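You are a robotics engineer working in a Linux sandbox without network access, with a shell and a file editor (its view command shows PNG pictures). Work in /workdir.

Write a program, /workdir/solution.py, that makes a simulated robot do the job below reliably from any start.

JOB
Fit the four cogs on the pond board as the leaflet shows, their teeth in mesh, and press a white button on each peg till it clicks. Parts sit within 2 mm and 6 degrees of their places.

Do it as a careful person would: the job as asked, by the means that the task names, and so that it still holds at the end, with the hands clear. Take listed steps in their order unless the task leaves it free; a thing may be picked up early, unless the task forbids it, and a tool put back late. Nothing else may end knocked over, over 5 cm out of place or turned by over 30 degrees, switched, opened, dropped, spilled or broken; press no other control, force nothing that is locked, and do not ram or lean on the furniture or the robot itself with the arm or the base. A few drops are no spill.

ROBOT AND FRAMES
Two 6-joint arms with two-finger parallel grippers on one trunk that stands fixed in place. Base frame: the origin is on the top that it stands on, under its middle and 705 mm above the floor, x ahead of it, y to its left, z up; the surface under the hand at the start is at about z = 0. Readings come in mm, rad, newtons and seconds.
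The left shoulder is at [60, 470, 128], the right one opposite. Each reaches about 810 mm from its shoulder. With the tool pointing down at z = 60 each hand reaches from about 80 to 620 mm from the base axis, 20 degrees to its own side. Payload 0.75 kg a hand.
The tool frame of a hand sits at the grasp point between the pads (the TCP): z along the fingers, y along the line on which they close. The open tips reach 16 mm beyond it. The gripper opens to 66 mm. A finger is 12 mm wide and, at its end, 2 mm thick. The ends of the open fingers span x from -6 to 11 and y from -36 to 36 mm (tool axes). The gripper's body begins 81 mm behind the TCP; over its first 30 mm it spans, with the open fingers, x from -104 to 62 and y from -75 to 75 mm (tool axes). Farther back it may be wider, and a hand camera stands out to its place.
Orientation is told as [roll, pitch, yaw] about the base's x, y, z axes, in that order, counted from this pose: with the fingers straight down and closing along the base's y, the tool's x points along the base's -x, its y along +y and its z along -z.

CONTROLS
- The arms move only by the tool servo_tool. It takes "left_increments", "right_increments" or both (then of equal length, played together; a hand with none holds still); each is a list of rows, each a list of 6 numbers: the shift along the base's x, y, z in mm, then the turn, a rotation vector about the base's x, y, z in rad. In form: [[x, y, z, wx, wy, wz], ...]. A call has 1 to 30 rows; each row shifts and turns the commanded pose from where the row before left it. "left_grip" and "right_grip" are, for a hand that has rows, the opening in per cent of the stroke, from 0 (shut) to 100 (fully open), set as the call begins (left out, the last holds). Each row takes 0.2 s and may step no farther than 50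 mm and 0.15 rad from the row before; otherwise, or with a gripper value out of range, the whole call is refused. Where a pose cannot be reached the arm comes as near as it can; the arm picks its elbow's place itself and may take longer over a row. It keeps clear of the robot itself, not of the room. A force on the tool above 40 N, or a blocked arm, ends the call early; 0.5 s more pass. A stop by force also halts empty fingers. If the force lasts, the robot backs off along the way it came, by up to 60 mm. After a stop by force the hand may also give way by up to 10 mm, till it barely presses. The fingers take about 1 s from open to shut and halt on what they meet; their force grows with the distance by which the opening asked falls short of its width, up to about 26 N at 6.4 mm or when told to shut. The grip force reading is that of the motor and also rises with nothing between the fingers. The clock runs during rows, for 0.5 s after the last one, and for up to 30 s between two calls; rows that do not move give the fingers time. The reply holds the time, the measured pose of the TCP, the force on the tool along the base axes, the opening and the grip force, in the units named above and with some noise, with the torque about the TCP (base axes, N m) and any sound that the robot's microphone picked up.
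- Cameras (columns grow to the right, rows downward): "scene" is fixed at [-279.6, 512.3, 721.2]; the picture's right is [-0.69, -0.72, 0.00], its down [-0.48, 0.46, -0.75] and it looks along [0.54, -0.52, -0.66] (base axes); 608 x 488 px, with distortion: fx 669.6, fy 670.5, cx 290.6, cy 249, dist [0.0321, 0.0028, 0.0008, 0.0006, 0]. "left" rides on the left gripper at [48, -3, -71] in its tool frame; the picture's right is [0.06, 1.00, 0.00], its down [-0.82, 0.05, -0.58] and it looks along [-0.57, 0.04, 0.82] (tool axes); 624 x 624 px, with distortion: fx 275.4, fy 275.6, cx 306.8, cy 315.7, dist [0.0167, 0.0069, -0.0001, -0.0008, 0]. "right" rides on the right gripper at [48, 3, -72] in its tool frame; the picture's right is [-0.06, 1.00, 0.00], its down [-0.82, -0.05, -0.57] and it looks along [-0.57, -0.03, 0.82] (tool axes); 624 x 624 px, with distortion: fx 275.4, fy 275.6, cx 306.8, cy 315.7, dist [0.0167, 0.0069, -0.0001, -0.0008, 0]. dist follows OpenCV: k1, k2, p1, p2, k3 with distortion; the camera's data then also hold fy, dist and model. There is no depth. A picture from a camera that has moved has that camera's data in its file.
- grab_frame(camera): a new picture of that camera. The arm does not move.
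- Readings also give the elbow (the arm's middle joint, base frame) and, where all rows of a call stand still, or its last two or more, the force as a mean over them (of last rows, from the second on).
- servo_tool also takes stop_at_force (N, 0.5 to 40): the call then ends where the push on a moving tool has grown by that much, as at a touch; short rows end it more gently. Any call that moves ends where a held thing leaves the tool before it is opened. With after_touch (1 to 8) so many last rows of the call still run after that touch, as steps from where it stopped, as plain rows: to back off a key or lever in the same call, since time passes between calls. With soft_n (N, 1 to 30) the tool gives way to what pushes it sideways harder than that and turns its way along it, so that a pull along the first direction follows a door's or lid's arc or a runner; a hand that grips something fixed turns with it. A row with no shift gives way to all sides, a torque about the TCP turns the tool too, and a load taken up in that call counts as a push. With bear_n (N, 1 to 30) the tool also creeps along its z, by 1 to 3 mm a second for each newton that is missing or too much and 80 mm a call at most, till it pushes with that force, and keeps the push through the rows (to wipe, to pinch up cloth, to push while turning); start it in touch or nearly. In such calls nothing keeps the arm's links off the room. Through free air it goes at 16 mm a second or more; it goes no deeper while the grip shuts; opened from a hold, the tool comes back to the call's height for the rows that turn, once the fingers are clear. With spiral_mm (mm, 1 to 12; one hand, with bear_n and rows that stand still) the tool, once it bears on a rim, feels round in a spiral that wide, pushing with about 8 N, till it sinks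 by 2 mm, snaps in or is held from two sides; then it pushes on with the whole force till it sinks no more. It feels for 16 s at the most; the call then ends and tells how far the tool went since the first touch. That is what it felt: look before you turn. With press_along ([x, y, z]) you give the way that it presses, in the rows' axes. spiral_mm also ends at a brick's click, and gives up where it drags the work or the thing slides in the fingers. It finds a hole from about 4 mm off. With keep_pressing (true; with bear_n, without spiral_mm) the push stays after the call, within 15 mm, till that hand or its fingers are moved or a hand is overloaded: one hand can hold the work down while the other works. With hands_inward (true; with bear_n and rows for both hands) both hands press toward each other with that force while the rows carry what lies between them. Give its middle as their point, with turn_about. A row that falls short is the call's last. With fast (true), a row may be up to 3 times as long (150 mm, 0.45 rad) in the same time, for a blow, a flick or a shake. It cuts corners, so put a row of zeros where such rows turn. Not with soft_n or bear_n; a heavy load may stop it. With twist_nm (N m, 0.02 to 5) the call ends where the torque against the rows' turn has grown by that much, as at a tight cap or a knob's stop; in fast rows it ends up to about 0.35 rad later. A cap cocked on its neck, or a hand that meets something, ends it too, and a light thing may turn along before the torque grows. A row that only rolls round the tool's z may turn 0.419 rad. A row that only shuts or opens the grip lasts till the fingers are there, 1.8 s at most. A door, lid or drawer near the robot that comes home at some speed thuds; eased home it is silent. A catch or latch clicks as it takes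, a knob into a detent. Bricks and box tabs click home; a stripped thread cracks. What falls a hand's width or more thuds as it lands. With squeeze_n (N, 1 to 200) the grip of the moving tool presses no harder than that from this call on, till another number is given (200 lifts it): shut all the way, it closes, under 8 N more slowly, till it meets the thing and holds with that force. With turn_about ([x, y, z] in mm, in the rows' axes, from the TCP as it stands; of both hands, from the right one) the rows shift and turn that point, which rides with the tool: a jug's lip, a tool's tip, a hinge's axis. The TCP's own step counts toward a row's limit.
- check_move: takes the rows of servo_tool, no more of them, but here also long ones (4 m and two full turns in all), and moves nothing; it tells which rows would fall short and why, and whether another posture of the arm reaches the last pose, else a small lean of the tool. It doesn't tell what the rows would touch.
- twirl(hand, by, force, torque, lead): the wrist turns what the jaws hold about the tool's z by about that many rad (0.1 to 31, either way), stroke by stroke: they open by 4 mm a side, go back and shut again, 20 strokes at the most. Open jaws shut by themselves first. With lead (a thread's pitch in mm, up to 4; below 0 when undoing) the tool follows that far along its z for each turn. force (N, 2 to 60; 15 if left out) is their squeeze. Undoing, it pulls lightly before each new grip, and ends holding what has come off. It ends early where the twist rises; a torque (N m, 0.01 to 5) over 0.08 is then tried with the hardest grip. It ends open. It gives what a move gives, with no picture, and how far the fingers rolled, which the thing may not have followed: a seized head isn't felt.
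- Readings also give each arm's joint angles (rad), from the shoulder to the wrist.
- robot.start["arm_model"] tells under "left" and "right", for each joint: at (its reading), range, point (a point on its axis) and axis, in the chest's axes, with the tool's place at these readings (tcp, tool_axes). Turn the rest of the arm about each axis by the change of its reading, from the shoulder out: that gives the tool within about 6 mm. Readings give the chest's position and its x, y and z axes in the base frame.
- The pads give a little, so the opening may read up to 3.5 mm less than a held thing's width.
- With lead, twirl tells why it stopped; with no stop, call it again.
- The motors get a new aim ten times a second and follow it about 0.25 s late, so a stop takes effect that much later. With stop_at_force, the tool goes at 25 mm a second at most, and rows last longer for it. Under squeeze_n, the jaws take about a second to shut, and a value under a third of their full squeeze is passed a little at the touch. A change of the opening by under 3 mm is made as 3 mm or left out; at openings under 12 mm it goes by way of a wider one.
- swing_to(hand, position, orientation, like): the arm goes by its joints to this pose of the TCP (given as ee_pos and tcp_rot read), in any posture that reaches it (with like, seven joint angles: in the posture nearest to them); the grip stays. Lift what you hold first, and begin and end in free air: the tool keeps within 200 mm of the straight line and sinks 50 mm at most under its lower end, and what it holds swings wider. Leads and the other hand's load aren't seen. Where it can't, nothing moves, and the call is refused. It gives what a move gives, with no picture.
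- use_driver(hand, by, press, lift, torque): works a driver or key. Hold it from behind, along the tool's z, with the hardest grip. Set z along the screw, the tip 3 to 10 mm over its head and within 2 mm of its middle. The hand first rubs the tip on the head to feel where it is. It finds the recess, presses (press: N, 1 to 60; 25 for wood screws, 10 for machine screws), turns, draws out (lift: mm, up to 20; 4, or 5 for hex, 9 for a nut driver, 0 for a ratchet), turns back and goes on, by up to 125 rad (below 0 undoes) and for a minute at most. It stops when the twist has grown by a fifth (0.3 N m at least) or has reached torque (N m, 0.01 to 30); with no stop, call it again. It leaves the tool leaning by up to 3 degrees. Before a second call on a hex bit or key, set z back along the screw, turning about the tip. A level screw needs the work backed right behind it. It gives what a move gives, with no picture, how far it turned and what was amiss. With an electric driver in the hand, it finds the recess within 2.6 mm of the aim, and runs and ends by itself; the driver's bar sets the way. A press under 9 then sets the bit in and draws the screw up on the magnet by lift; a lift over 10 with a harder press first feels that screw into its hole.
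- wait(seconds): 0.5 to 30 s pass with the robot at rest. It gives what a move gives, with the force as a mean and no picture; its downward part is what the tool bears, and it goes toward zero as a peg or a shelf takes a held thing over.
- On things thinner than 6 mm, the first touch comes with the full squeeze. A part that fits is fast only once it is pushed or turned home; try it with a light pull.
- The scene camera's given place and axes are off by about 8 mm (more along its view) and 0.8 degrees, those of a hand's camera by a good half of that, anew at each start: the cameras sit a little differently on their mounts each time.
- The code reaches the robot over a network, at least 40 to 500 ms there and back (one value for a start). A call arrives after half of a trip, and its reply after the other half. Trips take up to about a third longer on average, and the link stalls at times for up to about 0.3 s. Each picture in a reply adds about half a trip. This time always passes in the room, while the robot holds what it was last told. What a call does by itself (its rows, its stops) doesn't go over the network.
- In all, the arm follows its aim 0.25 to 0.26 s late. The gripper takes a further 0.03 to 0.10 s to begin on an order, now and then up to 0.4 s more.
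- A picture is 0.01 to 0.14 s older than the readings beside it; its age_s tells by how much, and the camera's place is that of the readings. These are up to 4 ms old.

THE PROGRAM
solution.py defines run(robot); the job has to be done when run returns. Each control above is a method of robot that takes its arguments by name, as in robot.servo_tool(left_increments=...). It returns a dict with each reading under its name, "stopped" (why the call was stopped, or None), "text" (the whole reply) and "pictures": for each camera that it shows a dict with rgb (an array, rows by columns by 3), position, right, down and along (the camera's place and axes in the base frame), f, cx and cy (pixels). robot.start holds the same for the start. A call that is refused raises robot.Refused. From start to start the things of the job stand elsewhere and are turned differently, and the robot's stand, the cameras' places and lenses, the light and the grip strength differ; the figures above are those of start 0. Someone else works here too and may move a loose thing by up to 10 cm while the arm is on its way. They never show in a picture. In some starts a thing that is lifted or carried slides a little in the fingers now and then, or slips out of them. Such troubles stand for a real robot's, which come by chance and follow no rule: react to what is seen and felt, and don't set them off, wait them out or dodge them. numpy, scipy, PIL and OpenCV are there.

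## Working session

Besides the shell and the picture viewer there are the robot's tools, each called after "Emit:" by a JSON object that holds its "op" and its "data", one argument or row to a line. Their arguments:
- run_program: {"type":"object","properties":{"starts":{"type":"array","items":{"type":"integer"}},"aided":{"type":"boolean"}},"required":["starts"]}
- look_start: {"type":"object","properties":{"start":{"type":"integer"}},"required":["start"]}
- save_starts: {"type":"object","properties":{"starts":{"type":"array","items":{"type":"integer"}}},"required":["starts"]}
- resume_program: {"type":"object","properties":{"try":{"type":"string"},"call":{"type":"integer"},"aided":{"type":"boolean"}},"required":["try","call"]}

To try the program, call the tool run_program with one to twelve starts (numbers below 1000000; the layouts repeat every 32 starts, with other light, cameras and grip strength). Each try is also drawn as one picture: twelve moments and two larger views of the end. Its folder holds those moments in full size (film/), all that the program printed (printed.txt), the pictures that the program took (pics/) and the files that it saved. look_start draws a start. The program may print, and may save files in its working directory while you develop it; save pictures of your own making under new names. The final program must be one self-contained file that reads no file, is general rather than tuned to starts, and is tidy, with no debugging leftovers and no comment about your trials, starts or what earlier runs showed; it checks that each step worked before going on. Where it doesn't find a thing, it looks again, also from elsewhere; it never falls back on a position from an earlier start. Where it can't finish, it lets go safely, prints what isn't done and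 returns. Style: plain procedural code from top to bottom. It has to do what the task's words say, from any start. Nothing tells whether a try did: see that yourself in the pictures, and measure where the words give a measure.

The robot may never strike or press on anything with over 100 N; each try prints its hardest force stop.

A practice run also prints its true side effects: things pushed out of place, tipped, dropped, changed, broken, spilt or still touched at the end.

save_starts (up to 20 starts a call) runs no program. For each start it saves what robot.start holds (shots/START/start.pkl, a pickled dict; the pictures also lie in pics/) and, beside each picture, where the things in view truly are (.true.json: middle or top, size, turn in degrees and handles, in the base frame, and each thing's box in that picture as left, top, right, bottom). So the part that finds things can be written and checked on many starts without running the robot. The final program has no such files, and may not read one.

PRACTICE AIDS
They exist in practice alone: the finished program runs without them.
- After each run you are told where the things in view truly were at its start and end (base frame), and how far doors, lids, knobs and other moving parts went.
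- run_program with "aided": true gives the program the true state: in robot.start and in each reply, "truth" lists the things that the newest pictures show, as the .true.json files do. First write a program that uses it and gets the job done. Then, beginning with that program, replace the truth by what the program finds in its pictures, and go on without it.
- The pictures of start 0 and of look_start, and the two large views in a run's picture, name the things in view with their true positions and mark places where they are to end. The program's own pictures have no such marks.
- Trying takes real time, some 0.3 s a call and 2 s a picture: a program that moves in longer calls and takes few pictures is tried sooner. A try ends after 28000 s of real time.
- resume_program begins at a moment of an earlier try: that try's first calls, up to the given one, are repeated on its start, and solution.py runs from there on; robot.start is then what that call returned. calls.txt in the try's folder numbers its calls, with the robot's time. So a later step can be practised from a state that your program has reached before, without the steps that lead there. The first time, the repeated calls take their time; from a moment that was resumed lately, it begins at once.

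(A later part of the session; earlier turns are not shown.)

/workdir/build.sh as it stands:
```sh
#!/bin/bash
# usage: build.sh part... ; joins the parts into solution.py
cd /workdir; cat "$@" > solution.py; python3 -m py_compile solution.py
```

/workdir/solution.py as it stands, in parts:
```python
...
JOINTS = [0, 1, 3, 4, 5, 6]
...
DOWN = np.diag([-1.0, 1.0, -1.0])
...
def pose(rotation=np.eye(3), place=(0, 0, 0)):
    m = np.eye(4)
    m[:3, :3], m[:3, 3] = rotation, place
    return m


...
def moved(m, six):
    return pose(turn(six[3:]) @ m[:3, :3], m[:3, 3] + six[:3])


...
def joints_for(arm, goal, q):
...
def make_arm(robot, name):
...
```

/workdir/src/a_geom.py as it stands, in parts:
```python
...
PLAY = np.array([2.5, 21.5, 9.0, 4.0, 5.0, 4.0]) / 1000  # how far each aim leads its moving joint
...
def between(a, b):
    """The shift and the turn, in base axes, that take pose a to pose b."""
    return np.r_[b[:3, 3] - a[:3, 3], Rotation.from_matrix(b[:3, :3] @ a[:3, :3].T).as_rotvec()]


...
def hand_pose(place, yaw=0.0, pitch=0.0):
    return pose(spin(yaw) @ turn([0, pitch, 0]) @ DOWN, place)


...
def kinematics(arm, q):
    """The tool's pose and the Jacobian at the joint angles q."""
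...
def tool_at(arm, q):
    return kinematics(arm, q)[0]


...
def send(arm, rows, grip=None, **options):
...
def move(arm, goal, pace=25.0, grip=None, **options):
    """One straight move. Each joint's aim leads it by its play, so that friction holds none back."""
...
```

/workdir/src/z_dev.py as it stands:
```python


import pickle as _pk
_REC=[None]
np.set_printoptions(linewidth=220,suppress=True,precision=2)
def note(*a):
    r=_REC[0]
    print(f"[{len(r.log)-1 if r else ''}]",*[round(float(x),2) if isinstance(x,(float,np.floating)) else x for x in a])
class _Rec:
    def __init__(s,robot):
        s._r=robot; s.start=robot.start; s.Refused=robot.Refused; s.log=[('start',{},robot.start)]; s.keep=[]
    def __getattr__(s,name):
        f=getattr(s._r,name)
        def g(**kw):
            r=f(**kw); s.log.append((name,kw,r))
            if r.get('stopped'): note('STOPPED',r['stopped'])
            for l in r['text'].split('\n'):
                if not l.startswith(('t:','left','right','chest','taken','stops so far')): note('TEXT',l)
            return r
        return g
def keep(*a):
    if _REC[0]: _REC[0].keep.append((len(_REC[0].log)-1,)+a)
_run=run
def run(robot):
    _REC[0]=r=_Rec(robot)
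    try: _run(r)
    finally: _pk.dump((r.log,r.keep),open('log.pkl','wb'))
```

View /workdir/view/a.png

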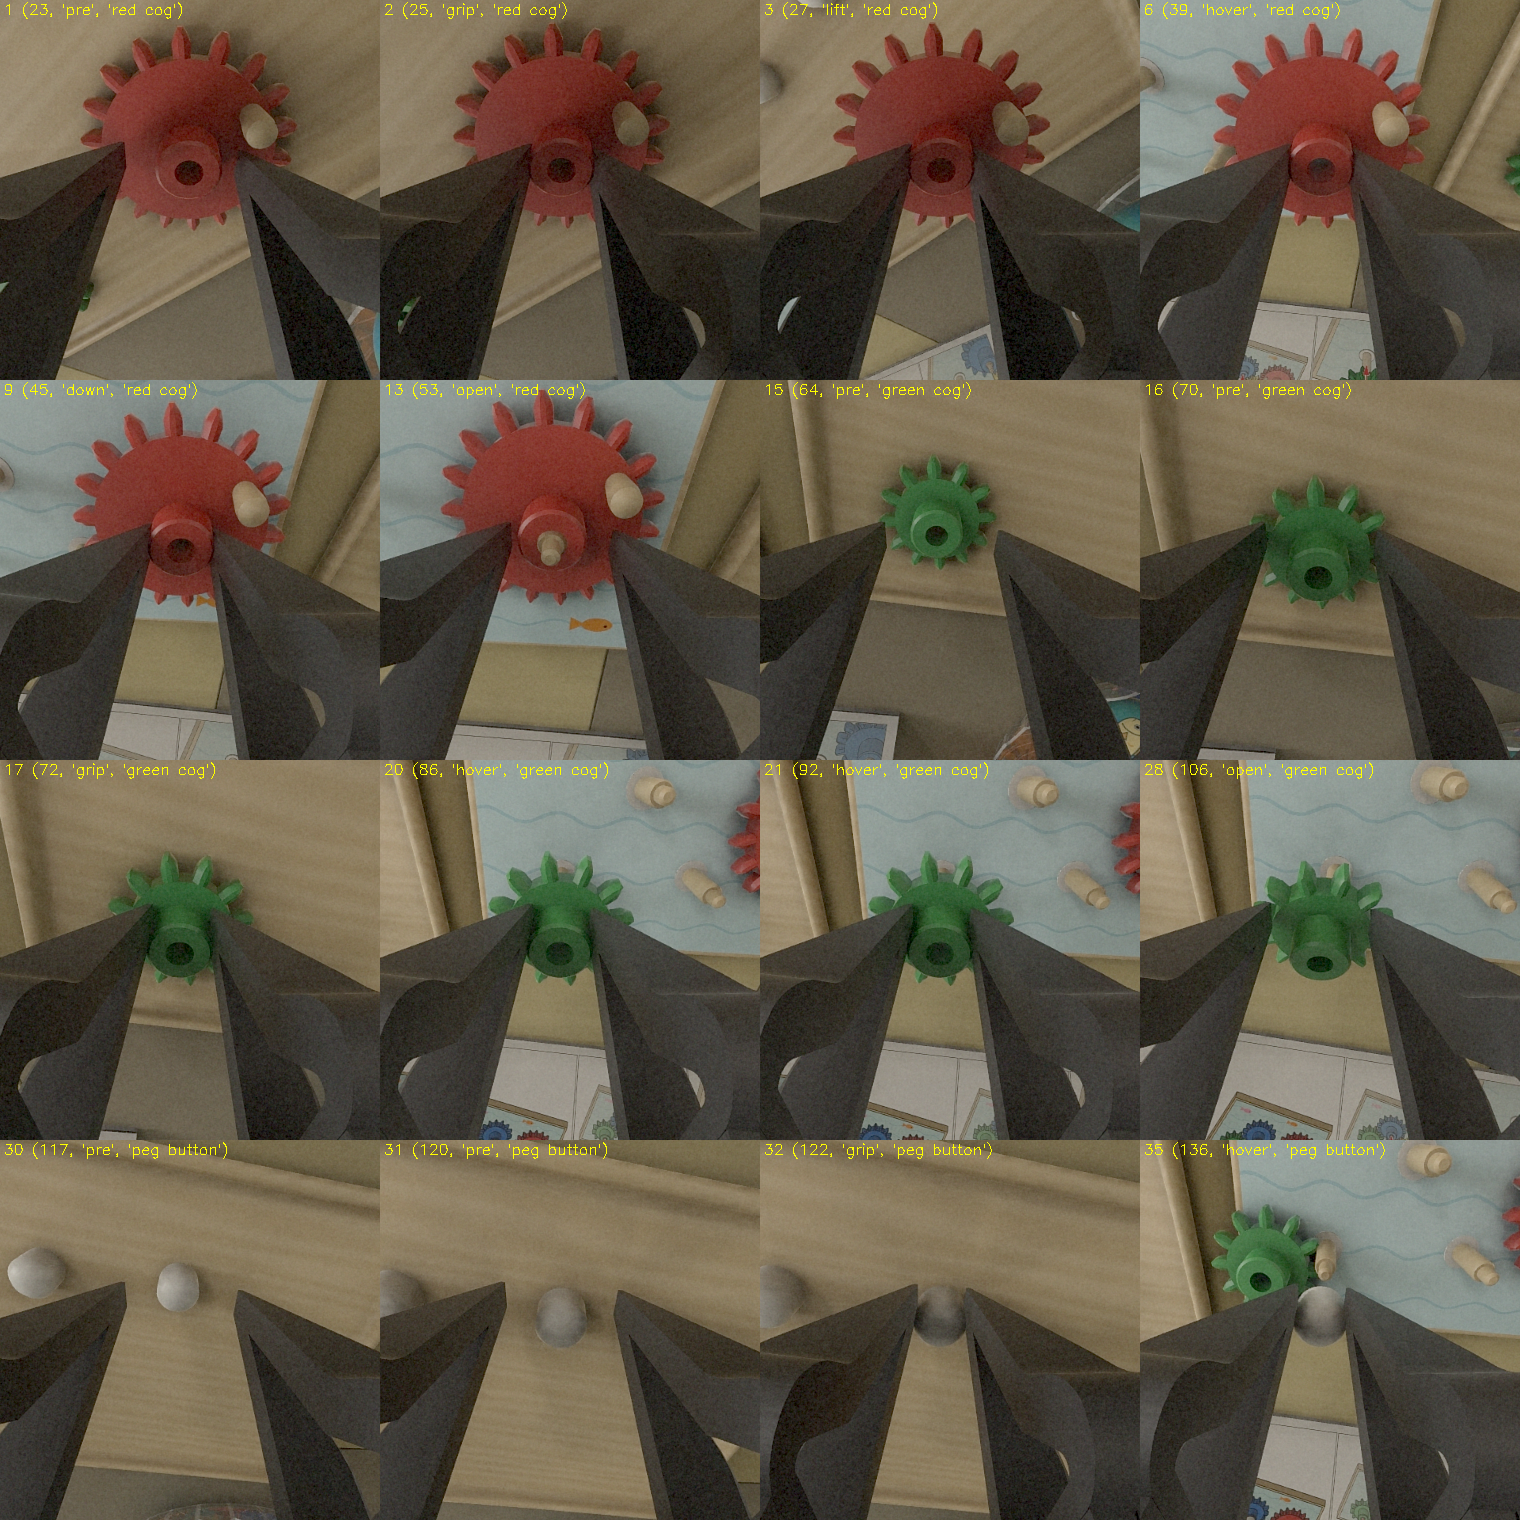

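```bash
cd /workdir && cat > dev/k2.py <<'E'
import sys,pickle; sys.path[:0]=['.','dev']
from solution import *
np.set_printoptions(precision=1,linewidth=200,suppress=True)
log,kp=pickle.load(open(sys.argv[1]+'/log.pkl','rb'))
arm=make_arm(SimpleNamespace(start=log[0][2]),'left')
def rd(r): return pose(Rotation.from_euler("xyz", r["left_tcp_rot"]).as_matrix() @ DOWN, r["left_ee_pos"])
cmd=rd(log[0][2]); q=arm.q; qc=q
for i,(n,kw,r) in enumerate(log):
    if n!='servo_tool' or 'left_increments' not in kw: continue
    for row in kw['left_increments']: cmd=moved(cmd,np.array(row))
    if r['stopped']: cmd=rd(r)
    q2=joints_for(arm,rd(r),np.array(r['left_joint angles'])[JOINTS]); qc2=joints_for(arm,cmd,q2)
    if int(sys.argv[2])<=i<int(sys.argv[3]): print(i,len(kw['left_increments']),'dcmd',(qc2-qc)*1000,'dq',(q2-q)*1000,'lead',(qc2-q2)*1000,'F',r['left_ft_force'])
    q,qc=q2,qc2
print(q)
E
python3 dev/k2.py runs/006_start1 0 143
```

```text
2 12 dcmd [ 403.5  466.9 -271.    -3.6 -197.7  404.1] dq [ 404.9  456.1 -248.9   -6.5 -201.8  408.3] lead [ -1.4  10.8 -22.1   2.9   4.1  -4.2] F [-5.0, 10.5, -2.2]
4 10 dcmd [  17.4  205.2 -301.4   60.2  191.5 -690.6] dq [  14.1  198.9 -289.8   63.4  176.9 -686.1] lead [  1.9  17.1 -33.7  -0.2  18.8  -8.7] F [-6.8, 14.5, -3.7]
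6 17 dcmd [  34.5 -311.1  456.5 -173.8 -239.2 1456.1] dq [  43.3 -260.   416.9 -186.7 -214.1 1453.8] lead [ -6.9 -34.    5.9  12.8  -6.3  -6.4] F [4.8, -9.5, -0.8]
8 10 dcmd [ -99.7  180.  -145.   315.6   80.7 -837.2] dq [-101.2  130.9 -117.4  318.4   66.  -832.7] lead [ -5.5  15.1 -21.8   9.9   8.3 -10.9] F [-6.5, 10.6, -2.1]
10 15 dcmd [ -611.3  -680.3   872.7  -191.6  -292.1 -1478.6] dq [ -627.7  -647.4   836.8  -164.   -263.1 -1506.3] lead [ 10.9 -17.8  14.1 -17.7 -20.7  16.9] F [7.8, -3.7, 1.2]
12 5 dcmd [  29.6  136.6  107.9  -33.1 -212.2   57.7] dq [  24.2   95.   121.6  -28.1 -217.6   43.8] lead [ 16.3  23.9   0.5 -22.7 -15.3  30.8] F [2.1, 0.1, 4.4]
13 2 dcmd [  0.7 -46.  -29.2  -4.3  13.5   2.8] dq [  6.7 -19.2 -14.5  -9.3  14.2  14.3] lead [ 10.3  -2.9 -14.2 -17.7 -16.   19.3] F [-0.9, 0.4, -6.6]
14 2 dcmd [-11.1  58.5  19.7  14.6 -18.7 -20.1] dq [-13.1  28.4   3.4  13.8 -11.5 -22. ] lead [ 12.2  27.1   2.1 -16.9 -23.3  21.2] F [-0.8, 0.3, 2.4]
15 2 dcmd [ 12.2 -55.4   0.4 -16.9  11.2  18.8] dq [  5.6 -22.6   1.  -10.3   8.3  10.9] lead [ 18.8  -5.6   1.5 -23.4 -20.4  29.1] F [6.5, -1.8, -3.4]
16 2 dcmd [  0.7  52.1 -19.1  10.9 -15.6  -9.4] dq [  3.   18.4  -1.4   3.4 -16.6  -5.7] lead [ 16.5  28.1 -16.2 -16.  -19.4  25.4] F [-7.1, 1.9, 0.5]
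18 3 dcmd [  -6.2   58.5   62.7  -10.4 -101.6   16. ] dq [ -5.9  62.5  41.   -1.1 -98.1  -0.7] lead [ 16.2  24.1   5.5 -25.4 -22.9  42.1] F [1.3, -0.6, 4.1]
19 2 dcmd [  9.5 -46.    4.3  -1.4  -5.2   7. ] dq [ 14.7 -15.5   4.5 -10.   -8.3  23.7] lead [ 11.   -6.3   5.3 -16.8 -19.8  25.5] F [6.3, -2.9, -3.0]
20 2 dcmd [-15.5  54.8  -0.8  19.1  14.3 -27.1] dq [-12.   15.   -0.5  14.7   8.9 -23.9] lead [  7.4  33.5   5.  -12.4 -14.4  22.3] F [-2.3, 0.3, 9.4]
21 2 dcmd [  6.6 -45.7   0.7 -14.  -15.9  15.2] dq [-1.9 -2.3  0.6 -2.3 -1.4  2.4] lead [ 16.   -9.9   5.1 -24.1 -28.8  35. ] F [3.8, -1.8, -4.4]
22 2 dcmd [  3.2  -0.7 -17.7  -3.   -3.8   3.7] dq [ 3.9 -1.8 -7.9 -5.8 -5.9  7.3] lead [ 15.3  -8.9  -4.7 -21.3 -26.8  31.4] F [-1.2, 0.7, -5.0]
24 5 dcmd [-0.  0. -0.  0.  0. -0.] dq [-0.1 -0.8 -2.1 -0.7 -2.8  0.3] lead [ 15.4  -8.1  -2.5 -20.6 -23.9  31.1] F [2.1, -1.1, -0.7]
26 7 dcmd [   0.2 -135.2  -96.7   15.   257.1  -17. ] dq [   5.8 -131.2  -91.1    6.9  240.1   -0.2] lead [  9.7 -12.   -8.2 -12.5  -7.   14.3] F [0.1, -0.3, -7.1]
28 13 dcmd [ 573.2  519.6 -669.8  -13.7  209.  1481.9] dq [ 580.4  495.5 -662.9  -32.3  203.  1492.8] lead [  2.6  12.1 -15.1   6.1  -1.    3.4] F [-6.7, 9.9, -2.1]
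29 2 dcmd [  2.8 -67.4  25.5  21.3 -29.2 -10.8] dq [  3.4 -30.1  13.2  20.4 -24.9  -4.8] lead [  2.  -25.2  -2.8   7.   -5.3  -2.6] F [7.3, -10.0, 0.5]
30 2 dcmd [ -5.4  47.  -22.4 -15.5  15.9  10.1] dq [-0.2  5.2 -5.  -7.7  7.   6.9] lead [ -3.2  16.5 -20.3  -0.8   3.7   0.6] F [-6.2, 8.8, -2.4]
32 2 dcmd [ -1.2  16.8  50.1  10.1 -61.1 -13.4] dq [ -1.2  15.9  33.8   5.3 -55.8 -10.7] lead [-3.2 17.5 -4.   4.1 -1.6 -2.1] F [0.8, -2.2, 3.1]
34 2 dcmd [  0.1   6.4   6.7 -12.2  -9.4  13.5] dq [-1.5 10.3  2.6 -6.  -6.9  5.7] lead [-1.6 13.6  0.1 -2.1 -4.1  5.7] F [0.8, -2.4, 3.3]
35 2 dcmd [  4.7 -45.7   2.8   9.9  -2.4   0.1] dq [  3.4  -8.7   9.4   3.7 -10.2   6.3] lead [ -0.4 -23.4  -6.4   4.1   3.8  -0.5] F [5.9, -7.9, -1.0]
36 2 dcmd [ -7.1  47.5 -23.1  -9.7  17.8 -14.6] dq [-1.8 10.  -5.4 -6.9 13.7 -8.7] lead [ -5.6  14.2 -24.1   1.2   7.9  -6.3] F [-5.8, 9.0, -1.3]
37 2 dcmd [  0.1 -46.6  -1.1  13.  -16.1  10.6] dq [ -2.6  -3.6 -11.4   8.7  -2.3   5.5] lead [ -3.  -28.9 -13.9   5.6  -5.8  -1.1] F [0.4, -0.1, -4.2]
38 2 dcmd [  4.5  -1.8  29.5 -11.5  -3.4 -11.5] dq [  1.7  -7.5  20.3  -6.6 -13.   -7.7] lead [ -0.1 -23.2  -4.7   0.7   3.8  -4.8] F [7.2, -11.5, -0.5]
40 3 dcmd [ 1.1 55.8  2.9 10.7 -9.8 13.7] dq [ 3.2 14.2  1.1  3.  -5.5 10.2] lead [-2.1 18.4 -3.   8.4 -0.5 -1.4] F [-1.1, 0.0, 5.0]
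42 3 dcmd [ -7.1   5.6   9.    0.2 -18.5 -12.7] dq [ -1.5  13.    0.9   1.5 -10.8  -1.8] lead [ -7.7  11.    5.1   7.   -8.2 -12.3] F [-1.3, -0.5, 4.9]
44 3 dcmd [ -0.7   0.2  17.7  -8.  -25.   -2.8] dq [  0.4  -1.5  21.1   5.2 -32.9 -10.1] lead [-8.7 12.7  1.8 -6.2 -0.4 -5. ] F [0.2, -5.7, 4.5]
46 3 dcmd [ -0.8  12.2   8.8  -7.3 -14.8  16.1] dq [  0.6   4.2  11.8  -3.5 -20.2   6.4] lead [-10.2  20.7  -1.2 -10.    4.9   4.8] F [-0.2, -6.9, 6.3]
48 5 dcmd [ -1.5  19.3   8.2  -3.6 -17.1   2.1] dq [  0.7  18.8  10.1  -8.9 -18.4  11.9] lead [-12.4  21.2  -3.1  -4.6   6.2  -5.1] F [-0.7, -5.4, 6.2]
50 2 dcmd [ -2.2   5.1   1.9  13.   -6.9 -17.5] dq [ -3.5   5.4  -0.3   7.4  -2.3 -17.8] lead [-11.   20.9  -0.9   1.    1.6  -4.8] F [-0.9, -4.8, 5.2]
52 3 dcmd [ 0.  0. -0. -0.  0.  0.] dq [-8.9  4.6  1.6 -0.6  0.5  0.3] lead [-2.1 16.3 -2.5  1.5  1.1 -5.1] F [-0.9, 0.5, 2.3]
54 3 dcmd [  0.  -97.2 -92.8   0.5 139.   -2.4] dq [  1.5 -57.6 -69.4  -0.2 125.1  -0.9] lead [ -3.6 -23.4 -26.    2.3  15.1  -6.5] F [-0.5, 1.5, -6.3]
56 3 dcmd [ -0.  -27.  -62.5   0.   89.5  -1.6] dq [  0.1 -21.9 -72.6   1.3  97.3  -0.3] lead [ -3.6 -28.4 -15.9   1.    7.3  -7.8] F [-0.6, 1.1, -5.7]
57 8 dcmd [-267.  -305.7  483.9   18.9 -180.3 -275.1] dq [-269.2 -317.1  460.9   17.7 -160.2 -279.7] lead [ -1.4 -17.    7.    2.2 -12.8  -3.2] F [5.9, -7.0, 0.9]
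59 5 dcmd [  -2.4  134.    77.4  -11.1 -162.1    0.3] dq [  -2.1   94.4   88.4   -9.1 -170.4   -1.2] lead [-1.6 22.6 -4.   0.3 -4.5 -1.7] F [1.6, -1.2, 3.8]
60 2 dcmd [ -0.3 -45.6 -28.4  13.6  16.7   8.8] dq [ -3.1  -8.7 -17.3  13.1  12.9   1.3] lead [  1.1 -14.3 -15.    0.8  -0.7   5.8] F [-0.4, 0.5, -5.8]
61 2 dcmd [  7.6  47.9  24.9 -15.  -14.8  -0.2] dq [  6.1  14.2  11.5 -15.2 -11.8   6.7] lead [ 2.6 19.4 -1.6  0.9 -3.8 -1.1] F [1.9, -1.4, 4.7]
62 2 dcmd [ -8.4 -51.  -22.7  16.   15.9 -14.2] dq [  1.3 -17.5  -0.4  13.6   2.6  -5.5] lead [ -7.1 -14.1 -23.9   3.3   9.5  -9.8] F [-0.8, 0.6, -6.4]
63 2 dcmd [ -4.6  50.8  -3.8 -13.8   4.3  -0.9] dq [-5.7 16.2 -6.7 -9.4 10.1 -8.3] lead [ -6.   20.6 -21.   -1.1   3.7  -2.4] F [-7.0, 6.3, -0.8]
65 3 dcmd [   6.    48.5   63.3   11.7 -114.9   15.2] dq [   0.3   50.8   40.7    9.3 -103.9    9.8] lead [-0.2 18.2  1.6  1.4 -7.2  2.9] F [2.0, -1.5, 5.0]
66 2 dcmd [  0.5 -43.3   3.1 -13.   -1.6 -11.2] dq [ -2.2 -10.6   8.7  -9.1  -8.3 -14.7] lead [  2.5 -14.5  -4.   -2.6  -0.5   6.4] F [5.3, -6.0, -2.2]
67 2 dcmd [  2.9  52.4 -23.5  11.6  17.6  20.2] dq [  2.   16.9 -12.6   5.6  15.7  20.3] lead [  3.5  21.  -15.    3.4   1.4   6.3] F [-6.5, 8.4, 2.1]
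68 2 dcmd [  0.9 -49.9  25.2  -9.7 -18.9 -16.5] dq [  0.8 -16.9  11.3  -2.6 -12.1  -8.4] lead [  3.6 -12.   -1.   -3.7  -5.3  -1.8] F [6.7, -6.7, -1.4]
69 2 dcmd [ -0.   52.5 -22.4   8.1  14.2  -0.1] dq [ 2.1 14.8 -9.1 -0.9 12.6 -3.8] lead [  1.5  25.7 -14.4   5.2  -3.7   1.9] F [-7.9, 7.3, 4.4]
71 5 dcmd [-0. -0. -0.  0.  0. -0.] dq [ 1.9  1.6 -2.4 -1.6 -0.7  2.9] lead [ -0.4  24.1 -12.    6.8  -3.1  -1. ] F [-3.8, 4.2, 4.5]
73 7 dcmd [  -6.4 -163.   -93.2    2.5  205.5    9.8] dq [  -7.4 -118.6  -95.2    8.5  204.8    1.7] lead [  0.5 -20.4 -10.    0.8  -2.3   7.1] F [0.0, -0.4, -5.7]
75 13 dcmd [  349.5   817.1 -1257.6   -12.9   492.    332.9] dq [  344.9   778.  -1227.    -13.3   470.    329.2] lead [  5.1  18.8 -40.6   1.2  19.7  10.8] F [-8.6, 17.8, -4.2]
76 2 dcmd [  1.2 -44.6 -33.2  18.   20.9   7.2] dq [  5.8  -4.9 -25.6  12.6  18.7  17.3] lead [  0.5 -20.9 -48.2   6.6  21.9   0.7] F [0.8, 2.1, -4.9]
77 2 dcmd [ -9.8  -3.4  22.4 -10.  -12.9 -19.4] dq [ -6.2  -2.4  -4.   -4.2   2.3 -15.3] lead [ -3.1 -21.9 -21.8   0.8   6.8  -3.3] F [-0.1, -0.6, -3.4]
78 2 dcmd [ 6.5 -0.4  6.8  9.6 -4.5 12.8] dq [ 3.7  0.2 -1.5  3.3 -0.5  3.9] lead [ -0.3 -22.6 -13.6   7.1   2.7   5.5] F [1.7, -2.0, -1.6]
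79 2 dcmd [-7.2 -0.3  7.9 -9.5 -3.8  0.4] dq [-3.  -2.1  3.5 -8.5 -4.7 -0.4] lead [ -4.5 -20.8  -9.2   6.1   3.6   6.3] F [6.9, -13.5, 2.7]
81 2 dcmd [ -1.4 -13.9  85.7  16.6 -64.8  -9.9] dq [ -0.5  -2.5  73.8  16.  -56.3   1.7] lead [ -5.5 -32.2   2.6   6.6  -4.9  -5.3] F [8.2, -16.7, 1.5]
82 2 dcmd [ -1.   -6.9   7.3 -15.4  -6.5  -3.5] dq [ -1.5   1.   -0.6 -10.8  -1.4  -1.3] lead [ -4.9 -40.1  10.6   2.   -9.9  -7.5] F [3.9, -8.8, -1.2]
83 2 dcmd [ 5.  -7.8  7.8 11.3 -4.9 -1.8] dq [ 4.4 -5.5 10.4  0.7 -9.  -4.5] lead [ -4.3 -42.4   8.   12.6  -5.9  -4.7] F [10.7, -19.0, 2.0]
84 2 dcmd [ -8.7  -1.6 -21.9   2.4  14.5  10.9] dq [ -6.4  -1.7 -11.6   8.8   9.8   6.5] lead [ -6.6 -42.3  -2.4   6.1  -1.3  -0.3] F [2.3, -6.8, -3.5]
85 2 dcmd [  7.5  -1.5  28.4 -14.1 -16.4 -12.2] dq [  4.2  -8.1  28.5 -11.6 -18.3  -8.6] lead [ -3.2 -35.6  -2.5   3.6   0.7  -3.9] F [10.0, -19.6, 1.4]
87 2 dcmd [ -6.7  48.2 -17.7  12.7  -5.5  12.9] dq [-3.4  5.  -6.8  8.9 -3.9  7.5] lead [ -6.5   7.6 -13.5   7.5  -0.9   1.5] F [-7.5, 12.2, -0.6]
88 2 dcmd [  6.4   1.8  21.6 -11.8  10.3 -11.3] dq [ 0.6  1.   8.8 -5.7  0.9 -3.4] lead [-0.7  8.4 -0.6  1.4  8.5 -6.4] F [1.5, -2.4, 3.2]
89 2 dcmd [  0.9   2.4 -25.5  10.    0.4   0.2] dq [ 2.4  0.5 -0.6  1.7  1.  -0.7] lead [ -2.2  10.4 -25.5   9.6   7.9  -5.5] F [-7.2, 13.1, -2.6]
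90 2 dcmd [ -4.9   1.3  -5.7  -0.1 -10.1   8.3] dq [-0.5  2.1 -4.  -0.1 -8.5  4.7] lead [ -6.7   9.5 -27.3   9.6   6.2  -1.9] F [-3.5, 6.8, -0.2]
91 2 dcmd [ -1.2 -39.9  -7.4   0.3  19.8 -11.7] dq [ -4.2  -3.   -2.    4.7  10.  -13.4] lead [ -3.6 -27.4 -32.7   5.2  16.1  -0.2] F [5.4, -9.8, -2.5]
93 3 dcmd [  8.6  39.9  43.5 -13.1 -35.3  17.7] dq [  1.2  -4.8  27.8 -10.2 -28.6  10.8] lead [  3.8  17.3 -17.    2.3   9.4   6.6] F [3.0, -3.3, 9.8]
95 3 dcmd [ 2.3  9.7  4.1 13.7 -8.7 -8.6] dq [ 0.3 -3.   5.4 -0.9 -5.2 -0.6] lead [  5.7  30.  -18.4  16.8   5.8  -1.4] F [6.4, -6.7, 19.1]
97 6 dcmd [  2.   15.2  13.8   6.4 -21.4  -0.2] dq [ 0.  -2.5  3.9  1.  -7.6 -0.9] lead [ 7.7 47.7 -8.5 22.3 -8.  -0.6] F [5.7, -2.6, 25.9]
99 8 dcmd [ -7.1 -54.7  22.1 -18.9 -13.9   3.3] dq [  0.7  -7.   13.7   3.4 -21.8   2.6] lead [-0.  0. -0.  0.  0. -0.] F [-3.3, 5.2, -1.8]
101 10 dcmd [  1.   30.6  38.7   2.1 -40.3  -7.8] dq [ -0.3 -18.4  33.6  -0.2 -32.2  -5.1] lead [ 1.3 49.1  5.1  2.3 -8.1 -2.7] F [3.3, -6.2, 23.3]
103 10 dcmd [ -2.1 -44.2 -14.1   0.4   6.9   6.6] dq [-0.9  4.9 -9.   2.8 -1.2  3.9] lead [-0.  0. -0.  0.  0.  0.] F [7.9, -13.9, 6.5]
105 3 dcmd [-0. -0.  0.  0. -0. -0.] dq [ 0.2  0.8 -2.4 -0.   1.7  0.2] lead [-0.2 -0.8  2.4  0.  -1.7 -0.2] F [-2.2, 6.1, -1.9]
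107 3 dcmd [   0.     2.2 -154.3   -0.   162.1    0.1] dq [   0.8    5.6 -164.2   -1.4  165.7    0.4] lead [-1.  -4.2 12.4  1.4 -5.3 -0.5] F [-8.5, 15.0, -5.1]
109 3 dcmd [   0.    32.7 -161.5   -0.1  128.9    0.1] dq [   0.2   29.3 -174.     0.   135.8   -0.3] lead [ -1.2  -0.8  24.9   1.3 -12.3  -0.1] F [-10.1, 18.2, -6.0]
110 18 dcmd [ -492.9 -1267.6  1840.2    -7.6  -552.3  -492. ] dq [ -502.4 -1284.6  1839.2     6.1  -536.1  -502.6] lead [  8.3  16.2  26.  -12.4 -28.5  10.5] F [6.9, -5.5, 0.7]
112 5 dcmd [  19.6  228.4  114.6   -8.6 -272.2   29.5] dq [  19.5  185.6  122.4   -6.2 -250.2   23.3] lead [  8.4  58.9  18.2 -14.8 -50.5  16.7] F [0.9, -0.8, 5.0]
113 2 dcmd [ -8.2 -62.    7.2  -3.4 -18.5  -9.6] dq [ -6.2 -38.7  10.9  -3.1 -24.3  -4.4] lead [  6.4  35.7  14.5 -15.1 -44.7  11.5] F [6.9, -5.8, 0.0]
114 2 dcmd [  6.8  64.7 -26.2   9.8  18.3   7.4] dq [ 8.6 41.7 -6.1  0.9  6.9  8.4] lead [  4.6  58.7  -5.6  -6.2 -33.3  10.6] F [-5.6, 4.3, -2.4]
115 2 dcmd [-10.7 -64.9   2.2  -8.4  -0.9 -13.9] dq [ -4.2 -32.3  -3.7  -3.    3.3  -5.9] lead [ -1.9  26.1   0.3 -11.6 -37.5   2.6] F [1.2, -0.2, -4.8]
116 2 dcmd [ -1.8  58.6  19.1   8.2 -14.6  -1.2] dq [-14.   30.4   0.9  10.4  -3.8 -20.3] lead [ 10.2  54.3  18.4 -13.8 -48.3  21.7] F [1.3, -1.1, 5.0]
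118 3 dcmd [  17.2   73.9   51.1  -19.  -139.9   32.2] dq [  21.5   64.6   56.4  -17.3 -137.8   36.4] lead [  5.9  63.6  13.1 -15.5 -50.4  17.6] F [1.6, -0.1, 4.8]
119 2 dcmd [-14.2   2.8 -19.8  18.2   0.  -25.9] dq [-10.5   4.2  -2.3  12.   -2.6 -19.6] lead [  2.1  62.2  -4.3  -9.4 -47.8  11.3] F [-6.7, 4.3, 0.2]
121 5 dcmd [ 0. -0. -0.  0.  0. -0.] dq [-4.2  1.6 -2.2  3.9 -3.9 -4.8] lead [  6.3  60.6  -2.2 -13.3 -43.9  16.1] F [-5.8, 2.7, 0.8]
123 7 dcmd [  10.2 -223.4 -112.8  -11.4  307.9   10.5] dq [   4.4 -181.1 -118.8   -7.2  292.3    7.7] lead [ 12.2  18.2   3.9 -17.5 -28.3  18.8] F [0.3, -1.1, -7.7]
125 18 dcmd [  474.4  1227.4 -1691.5    24.5   515.3   468.1] dq [  483.1  1223.1 -1661.1     7.8   473.7   480.6] lead [  3.5  22.6 -26.5  -0.8  13.3   6.4] F [-8.2, 17.4, -3.3]
126 2 dcmd [  1.9 -73.9  21.5 -11.  -13.    4.8] dq [  3.  -12.2  -7.1 -11.8   4.   10.4] lead [  2.4 -39.1   2.   -0.   -3.7   0.8] F [1.1, -1.2, -4.5]
127 2 dcmd [ -5.1 -19.2  11.1  17.2  -7.1 -13.2] dq [ -0.6 -26.6   6.   11.2  -8.4  -8.3] lead [ -2.  -31.8   7.1   6.   -2.4  -4. ] F [9.6, -18.6, 3.1]
128 2 dcmd [ -0.4  47.5  10.1 -10.3   9.1  10.8] dq [-2.4 -1.7 40.1 -4.7 -9.4  2.4] lead [ -0.1  17.5 -22.9   0.4  16.1   4.4] F [3.1, -7.5, 3.4]
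129 2 dcmd [  5.   11.  -56.2  10.4  11.9   0.9] dq [  0.9  14.3 -65.1   3.   20.8   1.1] lead [  4.   14.2 -14.    7.8   7.1   4.2] F [-10.8, 17.9, -4.3]
131 2 dcmd [  0.7 -46.2 101.3  -8.8 -75.2  -9. ] dq [  2.1  -1.6  72.9  -0.6 -59.2  -1.9] lead [  2.6 -30.3  14.4  -0.3  -8.9  -2.8] F [8.9, -16.2, 1.8]
132 2 dcmd [-5.  -1.1  9.5 -0.1 -5.7  8. ] dq [ -0.2  -1.4  18.7  -1.3 -10.2   3.8] lead [ -2.1 -30.    5.2   0.9  -4.4   1.4] F [10.5, -18.8, 1.1]
133 2 dcmd [ -1.2  42.2 -25.9   7.9  13.9 -10.9] dq [-0.2  0.6 -5.1 -0.   4.5 -0.2] lead [ -3.1  11.6 -15.6   8.9   5.   -9.3] F [-7.5, 12.1, -3.0]
134 2 dcmd [-0.9  0.1 -4.5  1.2  0.1 -2.8] dq [ -1.7   0.3  -7.7   8.7   0.8 -11. ] lead [ -2.3  11.4 -12.4   1.3   4.2  -1. ] F [-9.2, 14.9, -2.8]
135 2 dcmd [  5.1 -41.9  19.5 -15.8  -9.1  16.1] dq [  1.7  -2.6   2.5 -16.6  -4.   14.5] lead [  1.1 -27.9   4.7   2.2  -0.8   0.6] F [10.7, -17.6, 1.3]
137 2 dcmd [ -7.3  53.7 -18.6  22.6  11.2 -16.6] dq [ -6.3  10.3  -7.2  22.7   8.8 -15.5] lead [ 0.1 15.4 -6.6  2.1  1.6 -0.5] F [-10.4, 17.4, -3.0]
138 2 dcmd [  8.1   3.7  22.3 -16.2 -16.5  14.6] dq [  3.8  -0.7  18.  -17.  -14.   13.7] lead [ 4.4 19.8 -2.3  2.9 -0.9  0.5] F [2.6, -3.8, 4.3]
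139 2 dcmd [ -5.7   5.1 -32.9  17.   18.  -14.7] dq [  0.    4.5 -11.4   9.9   6.6 -10.6] lead [ -1.4  20.5 -23.9   9.9  10.6  -3.7] F [-9.7, 16.7, -2.0]
140 2 dcmd [-0.7 -0.  -2.5 -9.2  1.  11.4] dq [ -0.1   3.7 -14.7  -2.   10.9   6. ] lead [ -2.   16.7 -11.7   2.8   0.7   1.7] F [-9.7, 16.4, -3.4]
141 2 dcmd [ -0.7 -46.1  29.3   8.1 -19.5 -10.6] dq [ -0.4  -1.2   7.8   3.2 -12.8  -0.5] lead [ -2.2 -28.2   9.7   7.7  -6.   -8.4] F [9.3, -15.4, 1.7]
[1.1 0.8 0.6 0.  1.7 1.1]
```

```bash
cd /workdir && cat > src/x_exp2.py <<'E'


def run(robot):
    L,R=make_arm(robot,'left'),make_arm(robot,'right')
    move(R,hand_pose([260,-260,200]))
    arm=L
    move(arm,hand_pose([290,40,120]))
    qc=arm.q+arm.lead
    def go(dq,rows=1,still=1):
        nonlocal qc
        st=between(tool_at(arm,qc),tool_at(arm,qc+dq)); qc=qc+dq; q0=arm.q
        r=send(arm,[st/rows]*rows+[np.zeros(6)]*still)
        tau=kinematics(arm,arm.q)[1].T@np.r_[np.array(r['left_ft_force'])/1000,r['left_ft_torque']]
        note((dq*1000).round(1),((arm.q-q0)*1000).round(1),tau)
    for k in range(4): go(np.zeros(6))
    for j in (0,1,2,4):
        e=np.eye(6)[j]
        go(e*(PLAY[j]*2+.005))
        for k in range(10): go(e*.001)
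        go(-e*(PLAY[j]*2-.004))
        for k in range(14): go(-e*.001)
E
./build.sh src/a_geom.py src/b_board.py src/x_exp2.py src/z_dev.py
```

```text
(no output)
```

Emit:
{"op": "run_program", "data": {
  "starts": [1],
  "aided": true
}}

```text
start 1: the program ran to its end; ended at 123 s after 110 calls; force stops 0; side effects: none; picture: runs/007_start1/film.png
truly, at the start (base frame, mm): cog board middle [290.0, 42.0, 26.0], turned -91.0 degrees; red cog middle [317.0, 355.0, 20.0], turned 73.0 degrees; yellow cog middle [252.0, -139.0, 18.0], turned 19.0 degrees; blue cog middle [339.0, -184.0, 18.0], turned 63.0 degrees; green cog middle [312.0, 240.0, 18.0], turned 35.0 degrees; peg button middle [230.0, 355.0, 15.0], turned -97.0 degrees; peg button middle [227.0, 295.0, 15.0], turned -97.0 degrees; peg button middle [226.0, 235.0, 15.0], turned -97.0 degrees; peg button middle [257.0, -213.0, 15.0], turned -91.0 degrees; wooden play tray middle [294.0, -172.0, 7.0], turned -91.0 degrees; leaflet middle [568.0, -9.0, 133.0], turned -98.0 degrees; wooden play tray middle [277.0, 319.0, 7.0], turned -97.0 degrees; teal fish ball middle [478.0, 384.0, 52.0], turned -90.0 degrees; green stacking ring middle [365.0, -315.0, 9.0], turned -90.0 degrees; green and orange spiky ball middle [579.0, 369.0, 59.0], turned 11.0 degrees; orange stacking ring middle [500.0, -325.0, 43.0], turned -90.0 degrees
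truly, at the end (base frame, mm): cog board middle [290.0, 42.0, 26.0], turned -91.0 degrees; red cog middle [317.0, 355.0, 20.0], turned 73.0 degrees; yellow cog middle [252.0, -139.0, 18.0], turned 19.0 degrees; blue cog middle [339.0, -184.0, 18.0], turned 63.0 degrees; green cog middle [312.0, 240.0, 18.0], turned 35.0 degrees; peg button middle [230.0, 355.0, 15.0], turned -97.0 degrees; peg button middle [227.0, 295.0, 15.0], turned -97.0 degrees; peg button middle [226.0, 235.0, 15.0], turned -97.0 degrees; peg button middle [257.0, -213.0, 15.0], turned -91.0 degrees; wooden play tray middle [294.0, -172.0, 7.0], turned -91.0 degrees; blue stacking ring middle [285.0, -370.0, 9.0], turned -90.0 degrees; green stacking ring middle [365.0, -315.0, 9.0], turned -90.0 degrees; red cube block middle [330.0, -440.0, 16.0], turned -90.0 degrees; leaflet middle [568.0, -9.0, 133.0], turned -98.0 degrees; yellow stacking ring middle [500.0, -325.0, 61.0], turned -90.0 degrees; wooden play tray middle [277.0, 319.0, 7.0], turned -97.0 degrees
 0.5  9.9  3.6] [-0.09  0.69  0.65 -0.08  0.04  0.02]
[86] [0. 0. 0. 0. 1. 0.] [ 0.1  0.2 -1.   0.   0.8  0.1] [-0.21  0.61 -0.28 -0.08 -0.56  0.04]
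[87] [0. 0. 0. 0. 1. 0.] [-0.  -0.4  0.4 -0.1  0.  -2. ] [-0.15 -0.58 -2.51 -0.12 -1.63  0.05]
[88] [0. 0. 0. 0. 1. 0.] [-0.1 -0.3  0.5 -0.  -0.2 -0.1] [ 0.08 -0.09 -1.64 -0.01 -1.29  0.01]
[89] [0. 0. 0. 0. 1. 0.] [-0.1 -0.3  0.5 -0.  -0.2 -0.1] [ 0.17  0.08 -1.34  0.03 -1.16  0.02]
[90] [0. 0. 0. 0. 1. 0.] [ 0.2 -0.3 -0.1  0.   0.5  0.2] [-0.66  0.09 -1.32 -0.3  -1.14  0.  ]
[91] [0. 0. 0. 0. 1. 0.] [-0.4 -0.6  0.4 -0.   0.2 -0.4] [ 0.2   0.6  -0.39  0.04 -0.74  0.  ]
[92] [0. 0. 0. 0. 1. 0.] [ 0.2 -0.3 -0.1  0.   0.5  0.2] [ 0.12  0.34 -0.69  0.04 -0.86  0.02]
[93] [0. 0. 0. 0. 1. 0.] [ 0.4  0.3 -1.2 -0.6  8.5  0.3] [0.15 1.26 1.48 0.03 0.45 0.04]
[94] [0. 0. 0. 0. 1. 0.] [-0.3 -1.3  0.7  0.9 -1.2 -0.4] [0.4  1.16 1.39 0.16 0.42 0.02]
[95] [0. 0. 0. 0. 1. 0.] [-0.2  0.1 -0.5 -0.   0.4 -0.2] [ 0.13 -0.3  -1.46  0.04 -1.01  0.03]
[96] [-0. -0. -0. -0. -6. -0.] [ 0.1  0.1 -1.2  0.   1.1  0.1] [-0.14  1.22  0.89 -0.07  0.01  0.05]
[97] [-0. -0. -0. -0. -1. -0.] [-0.1  0.3 -1.5 -0.   1.2 -0.1] [-0.21  1.17  1.28 -0.12  0.35  0.02]
[98] [-0. -0. -0. -0. -1. -0.] [ 0.6 -1.4  2.1 -2.2 -7.5 -0.8] [-0.16 -0.66 -1.83 -0.01 -1.03  0.  ]
[99] [-0. -0. -0. -0. -1. -0.] [ 0.2 -0.2  0.3  0.  -0.1  0.2] [-0.53 -0.3  -1.6  -0.17 -1.01 -0.02]
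[100] [-0. -0. -0. -0. -1. -0.] [-0.  -0.1 -0.2  0.   0.3 -0. ] [-0.45  0.09 -1.37 -0.14 -1.05 -0.02]
[101] [-0. -0. -0. -0. -1. -0.] [-0.4 -1.4  1.9  1.  -2.3  0.5] [-0.33 -0.26 -1.3  -0.12 -0.82 -0.03]
[102] [-0. -0. -0. -0. -1. -0.] [ 0.  0. -0.  0.  0. -0.] [-0.32  0.02 -1.06 -0.08 -0.77 -0.03]
[103] [-0. -0. -0. -0. -1. -0.] [ 0.3  0.  -0.7  0.   0.7  0.3] [-0.29  0.64 -0.02 -0.08 -0.3   0.03]
[104] [-0. -0. -0. -0. -1. -0.] [ 0.7 -0.8  0.9 -1.8 -1.1  0.1] [-0.07  0.5  -0.06 -0.02 -0.26 -0.02]
[105] [-0. -0. -0. -0. -1. -0.] [ 0.   0.7 -1.8  0.   1.1 -0. ] [-0.31  0.87  1.35 -0.07  0.71 -0.  ]
[106] [-0. -0. -0. -0. -1. -0.] [-0.4 -0.6  0.3  0.9 -1.5 -0.5] [-0.24  1.01  0.92 -0.09  0.25  0.01]
[107] [-0. -0. -0. -0. -1. -0.] [ 0.1  0.2 -1.   0.   0.8  0.1] [ 0.24  1.17  1.22  0.08  0.45 -0.02]
[108] [-0. -0. -0. -0. -1. -0.] [-0.5 -0.1 -0.7  5.6 -5.3  0.5] [-0.18 -0.48 -1.82 -0.05 -1.08  0.02]
[109] [-0. -0. -0. -0. -1. -0.] [ 0.1  0.1  0.9 -0.8 -3.6  2.3] [-0.06 -0.05 -0.91  0.01 -0.65  0.03]
[110] [-0. -0. -0. -0. -1. -0.] [0. 0. 0. 0. 0. 0.] [-0.21 -0.32 -1.25 -0.05 -0.76  0.01]
```

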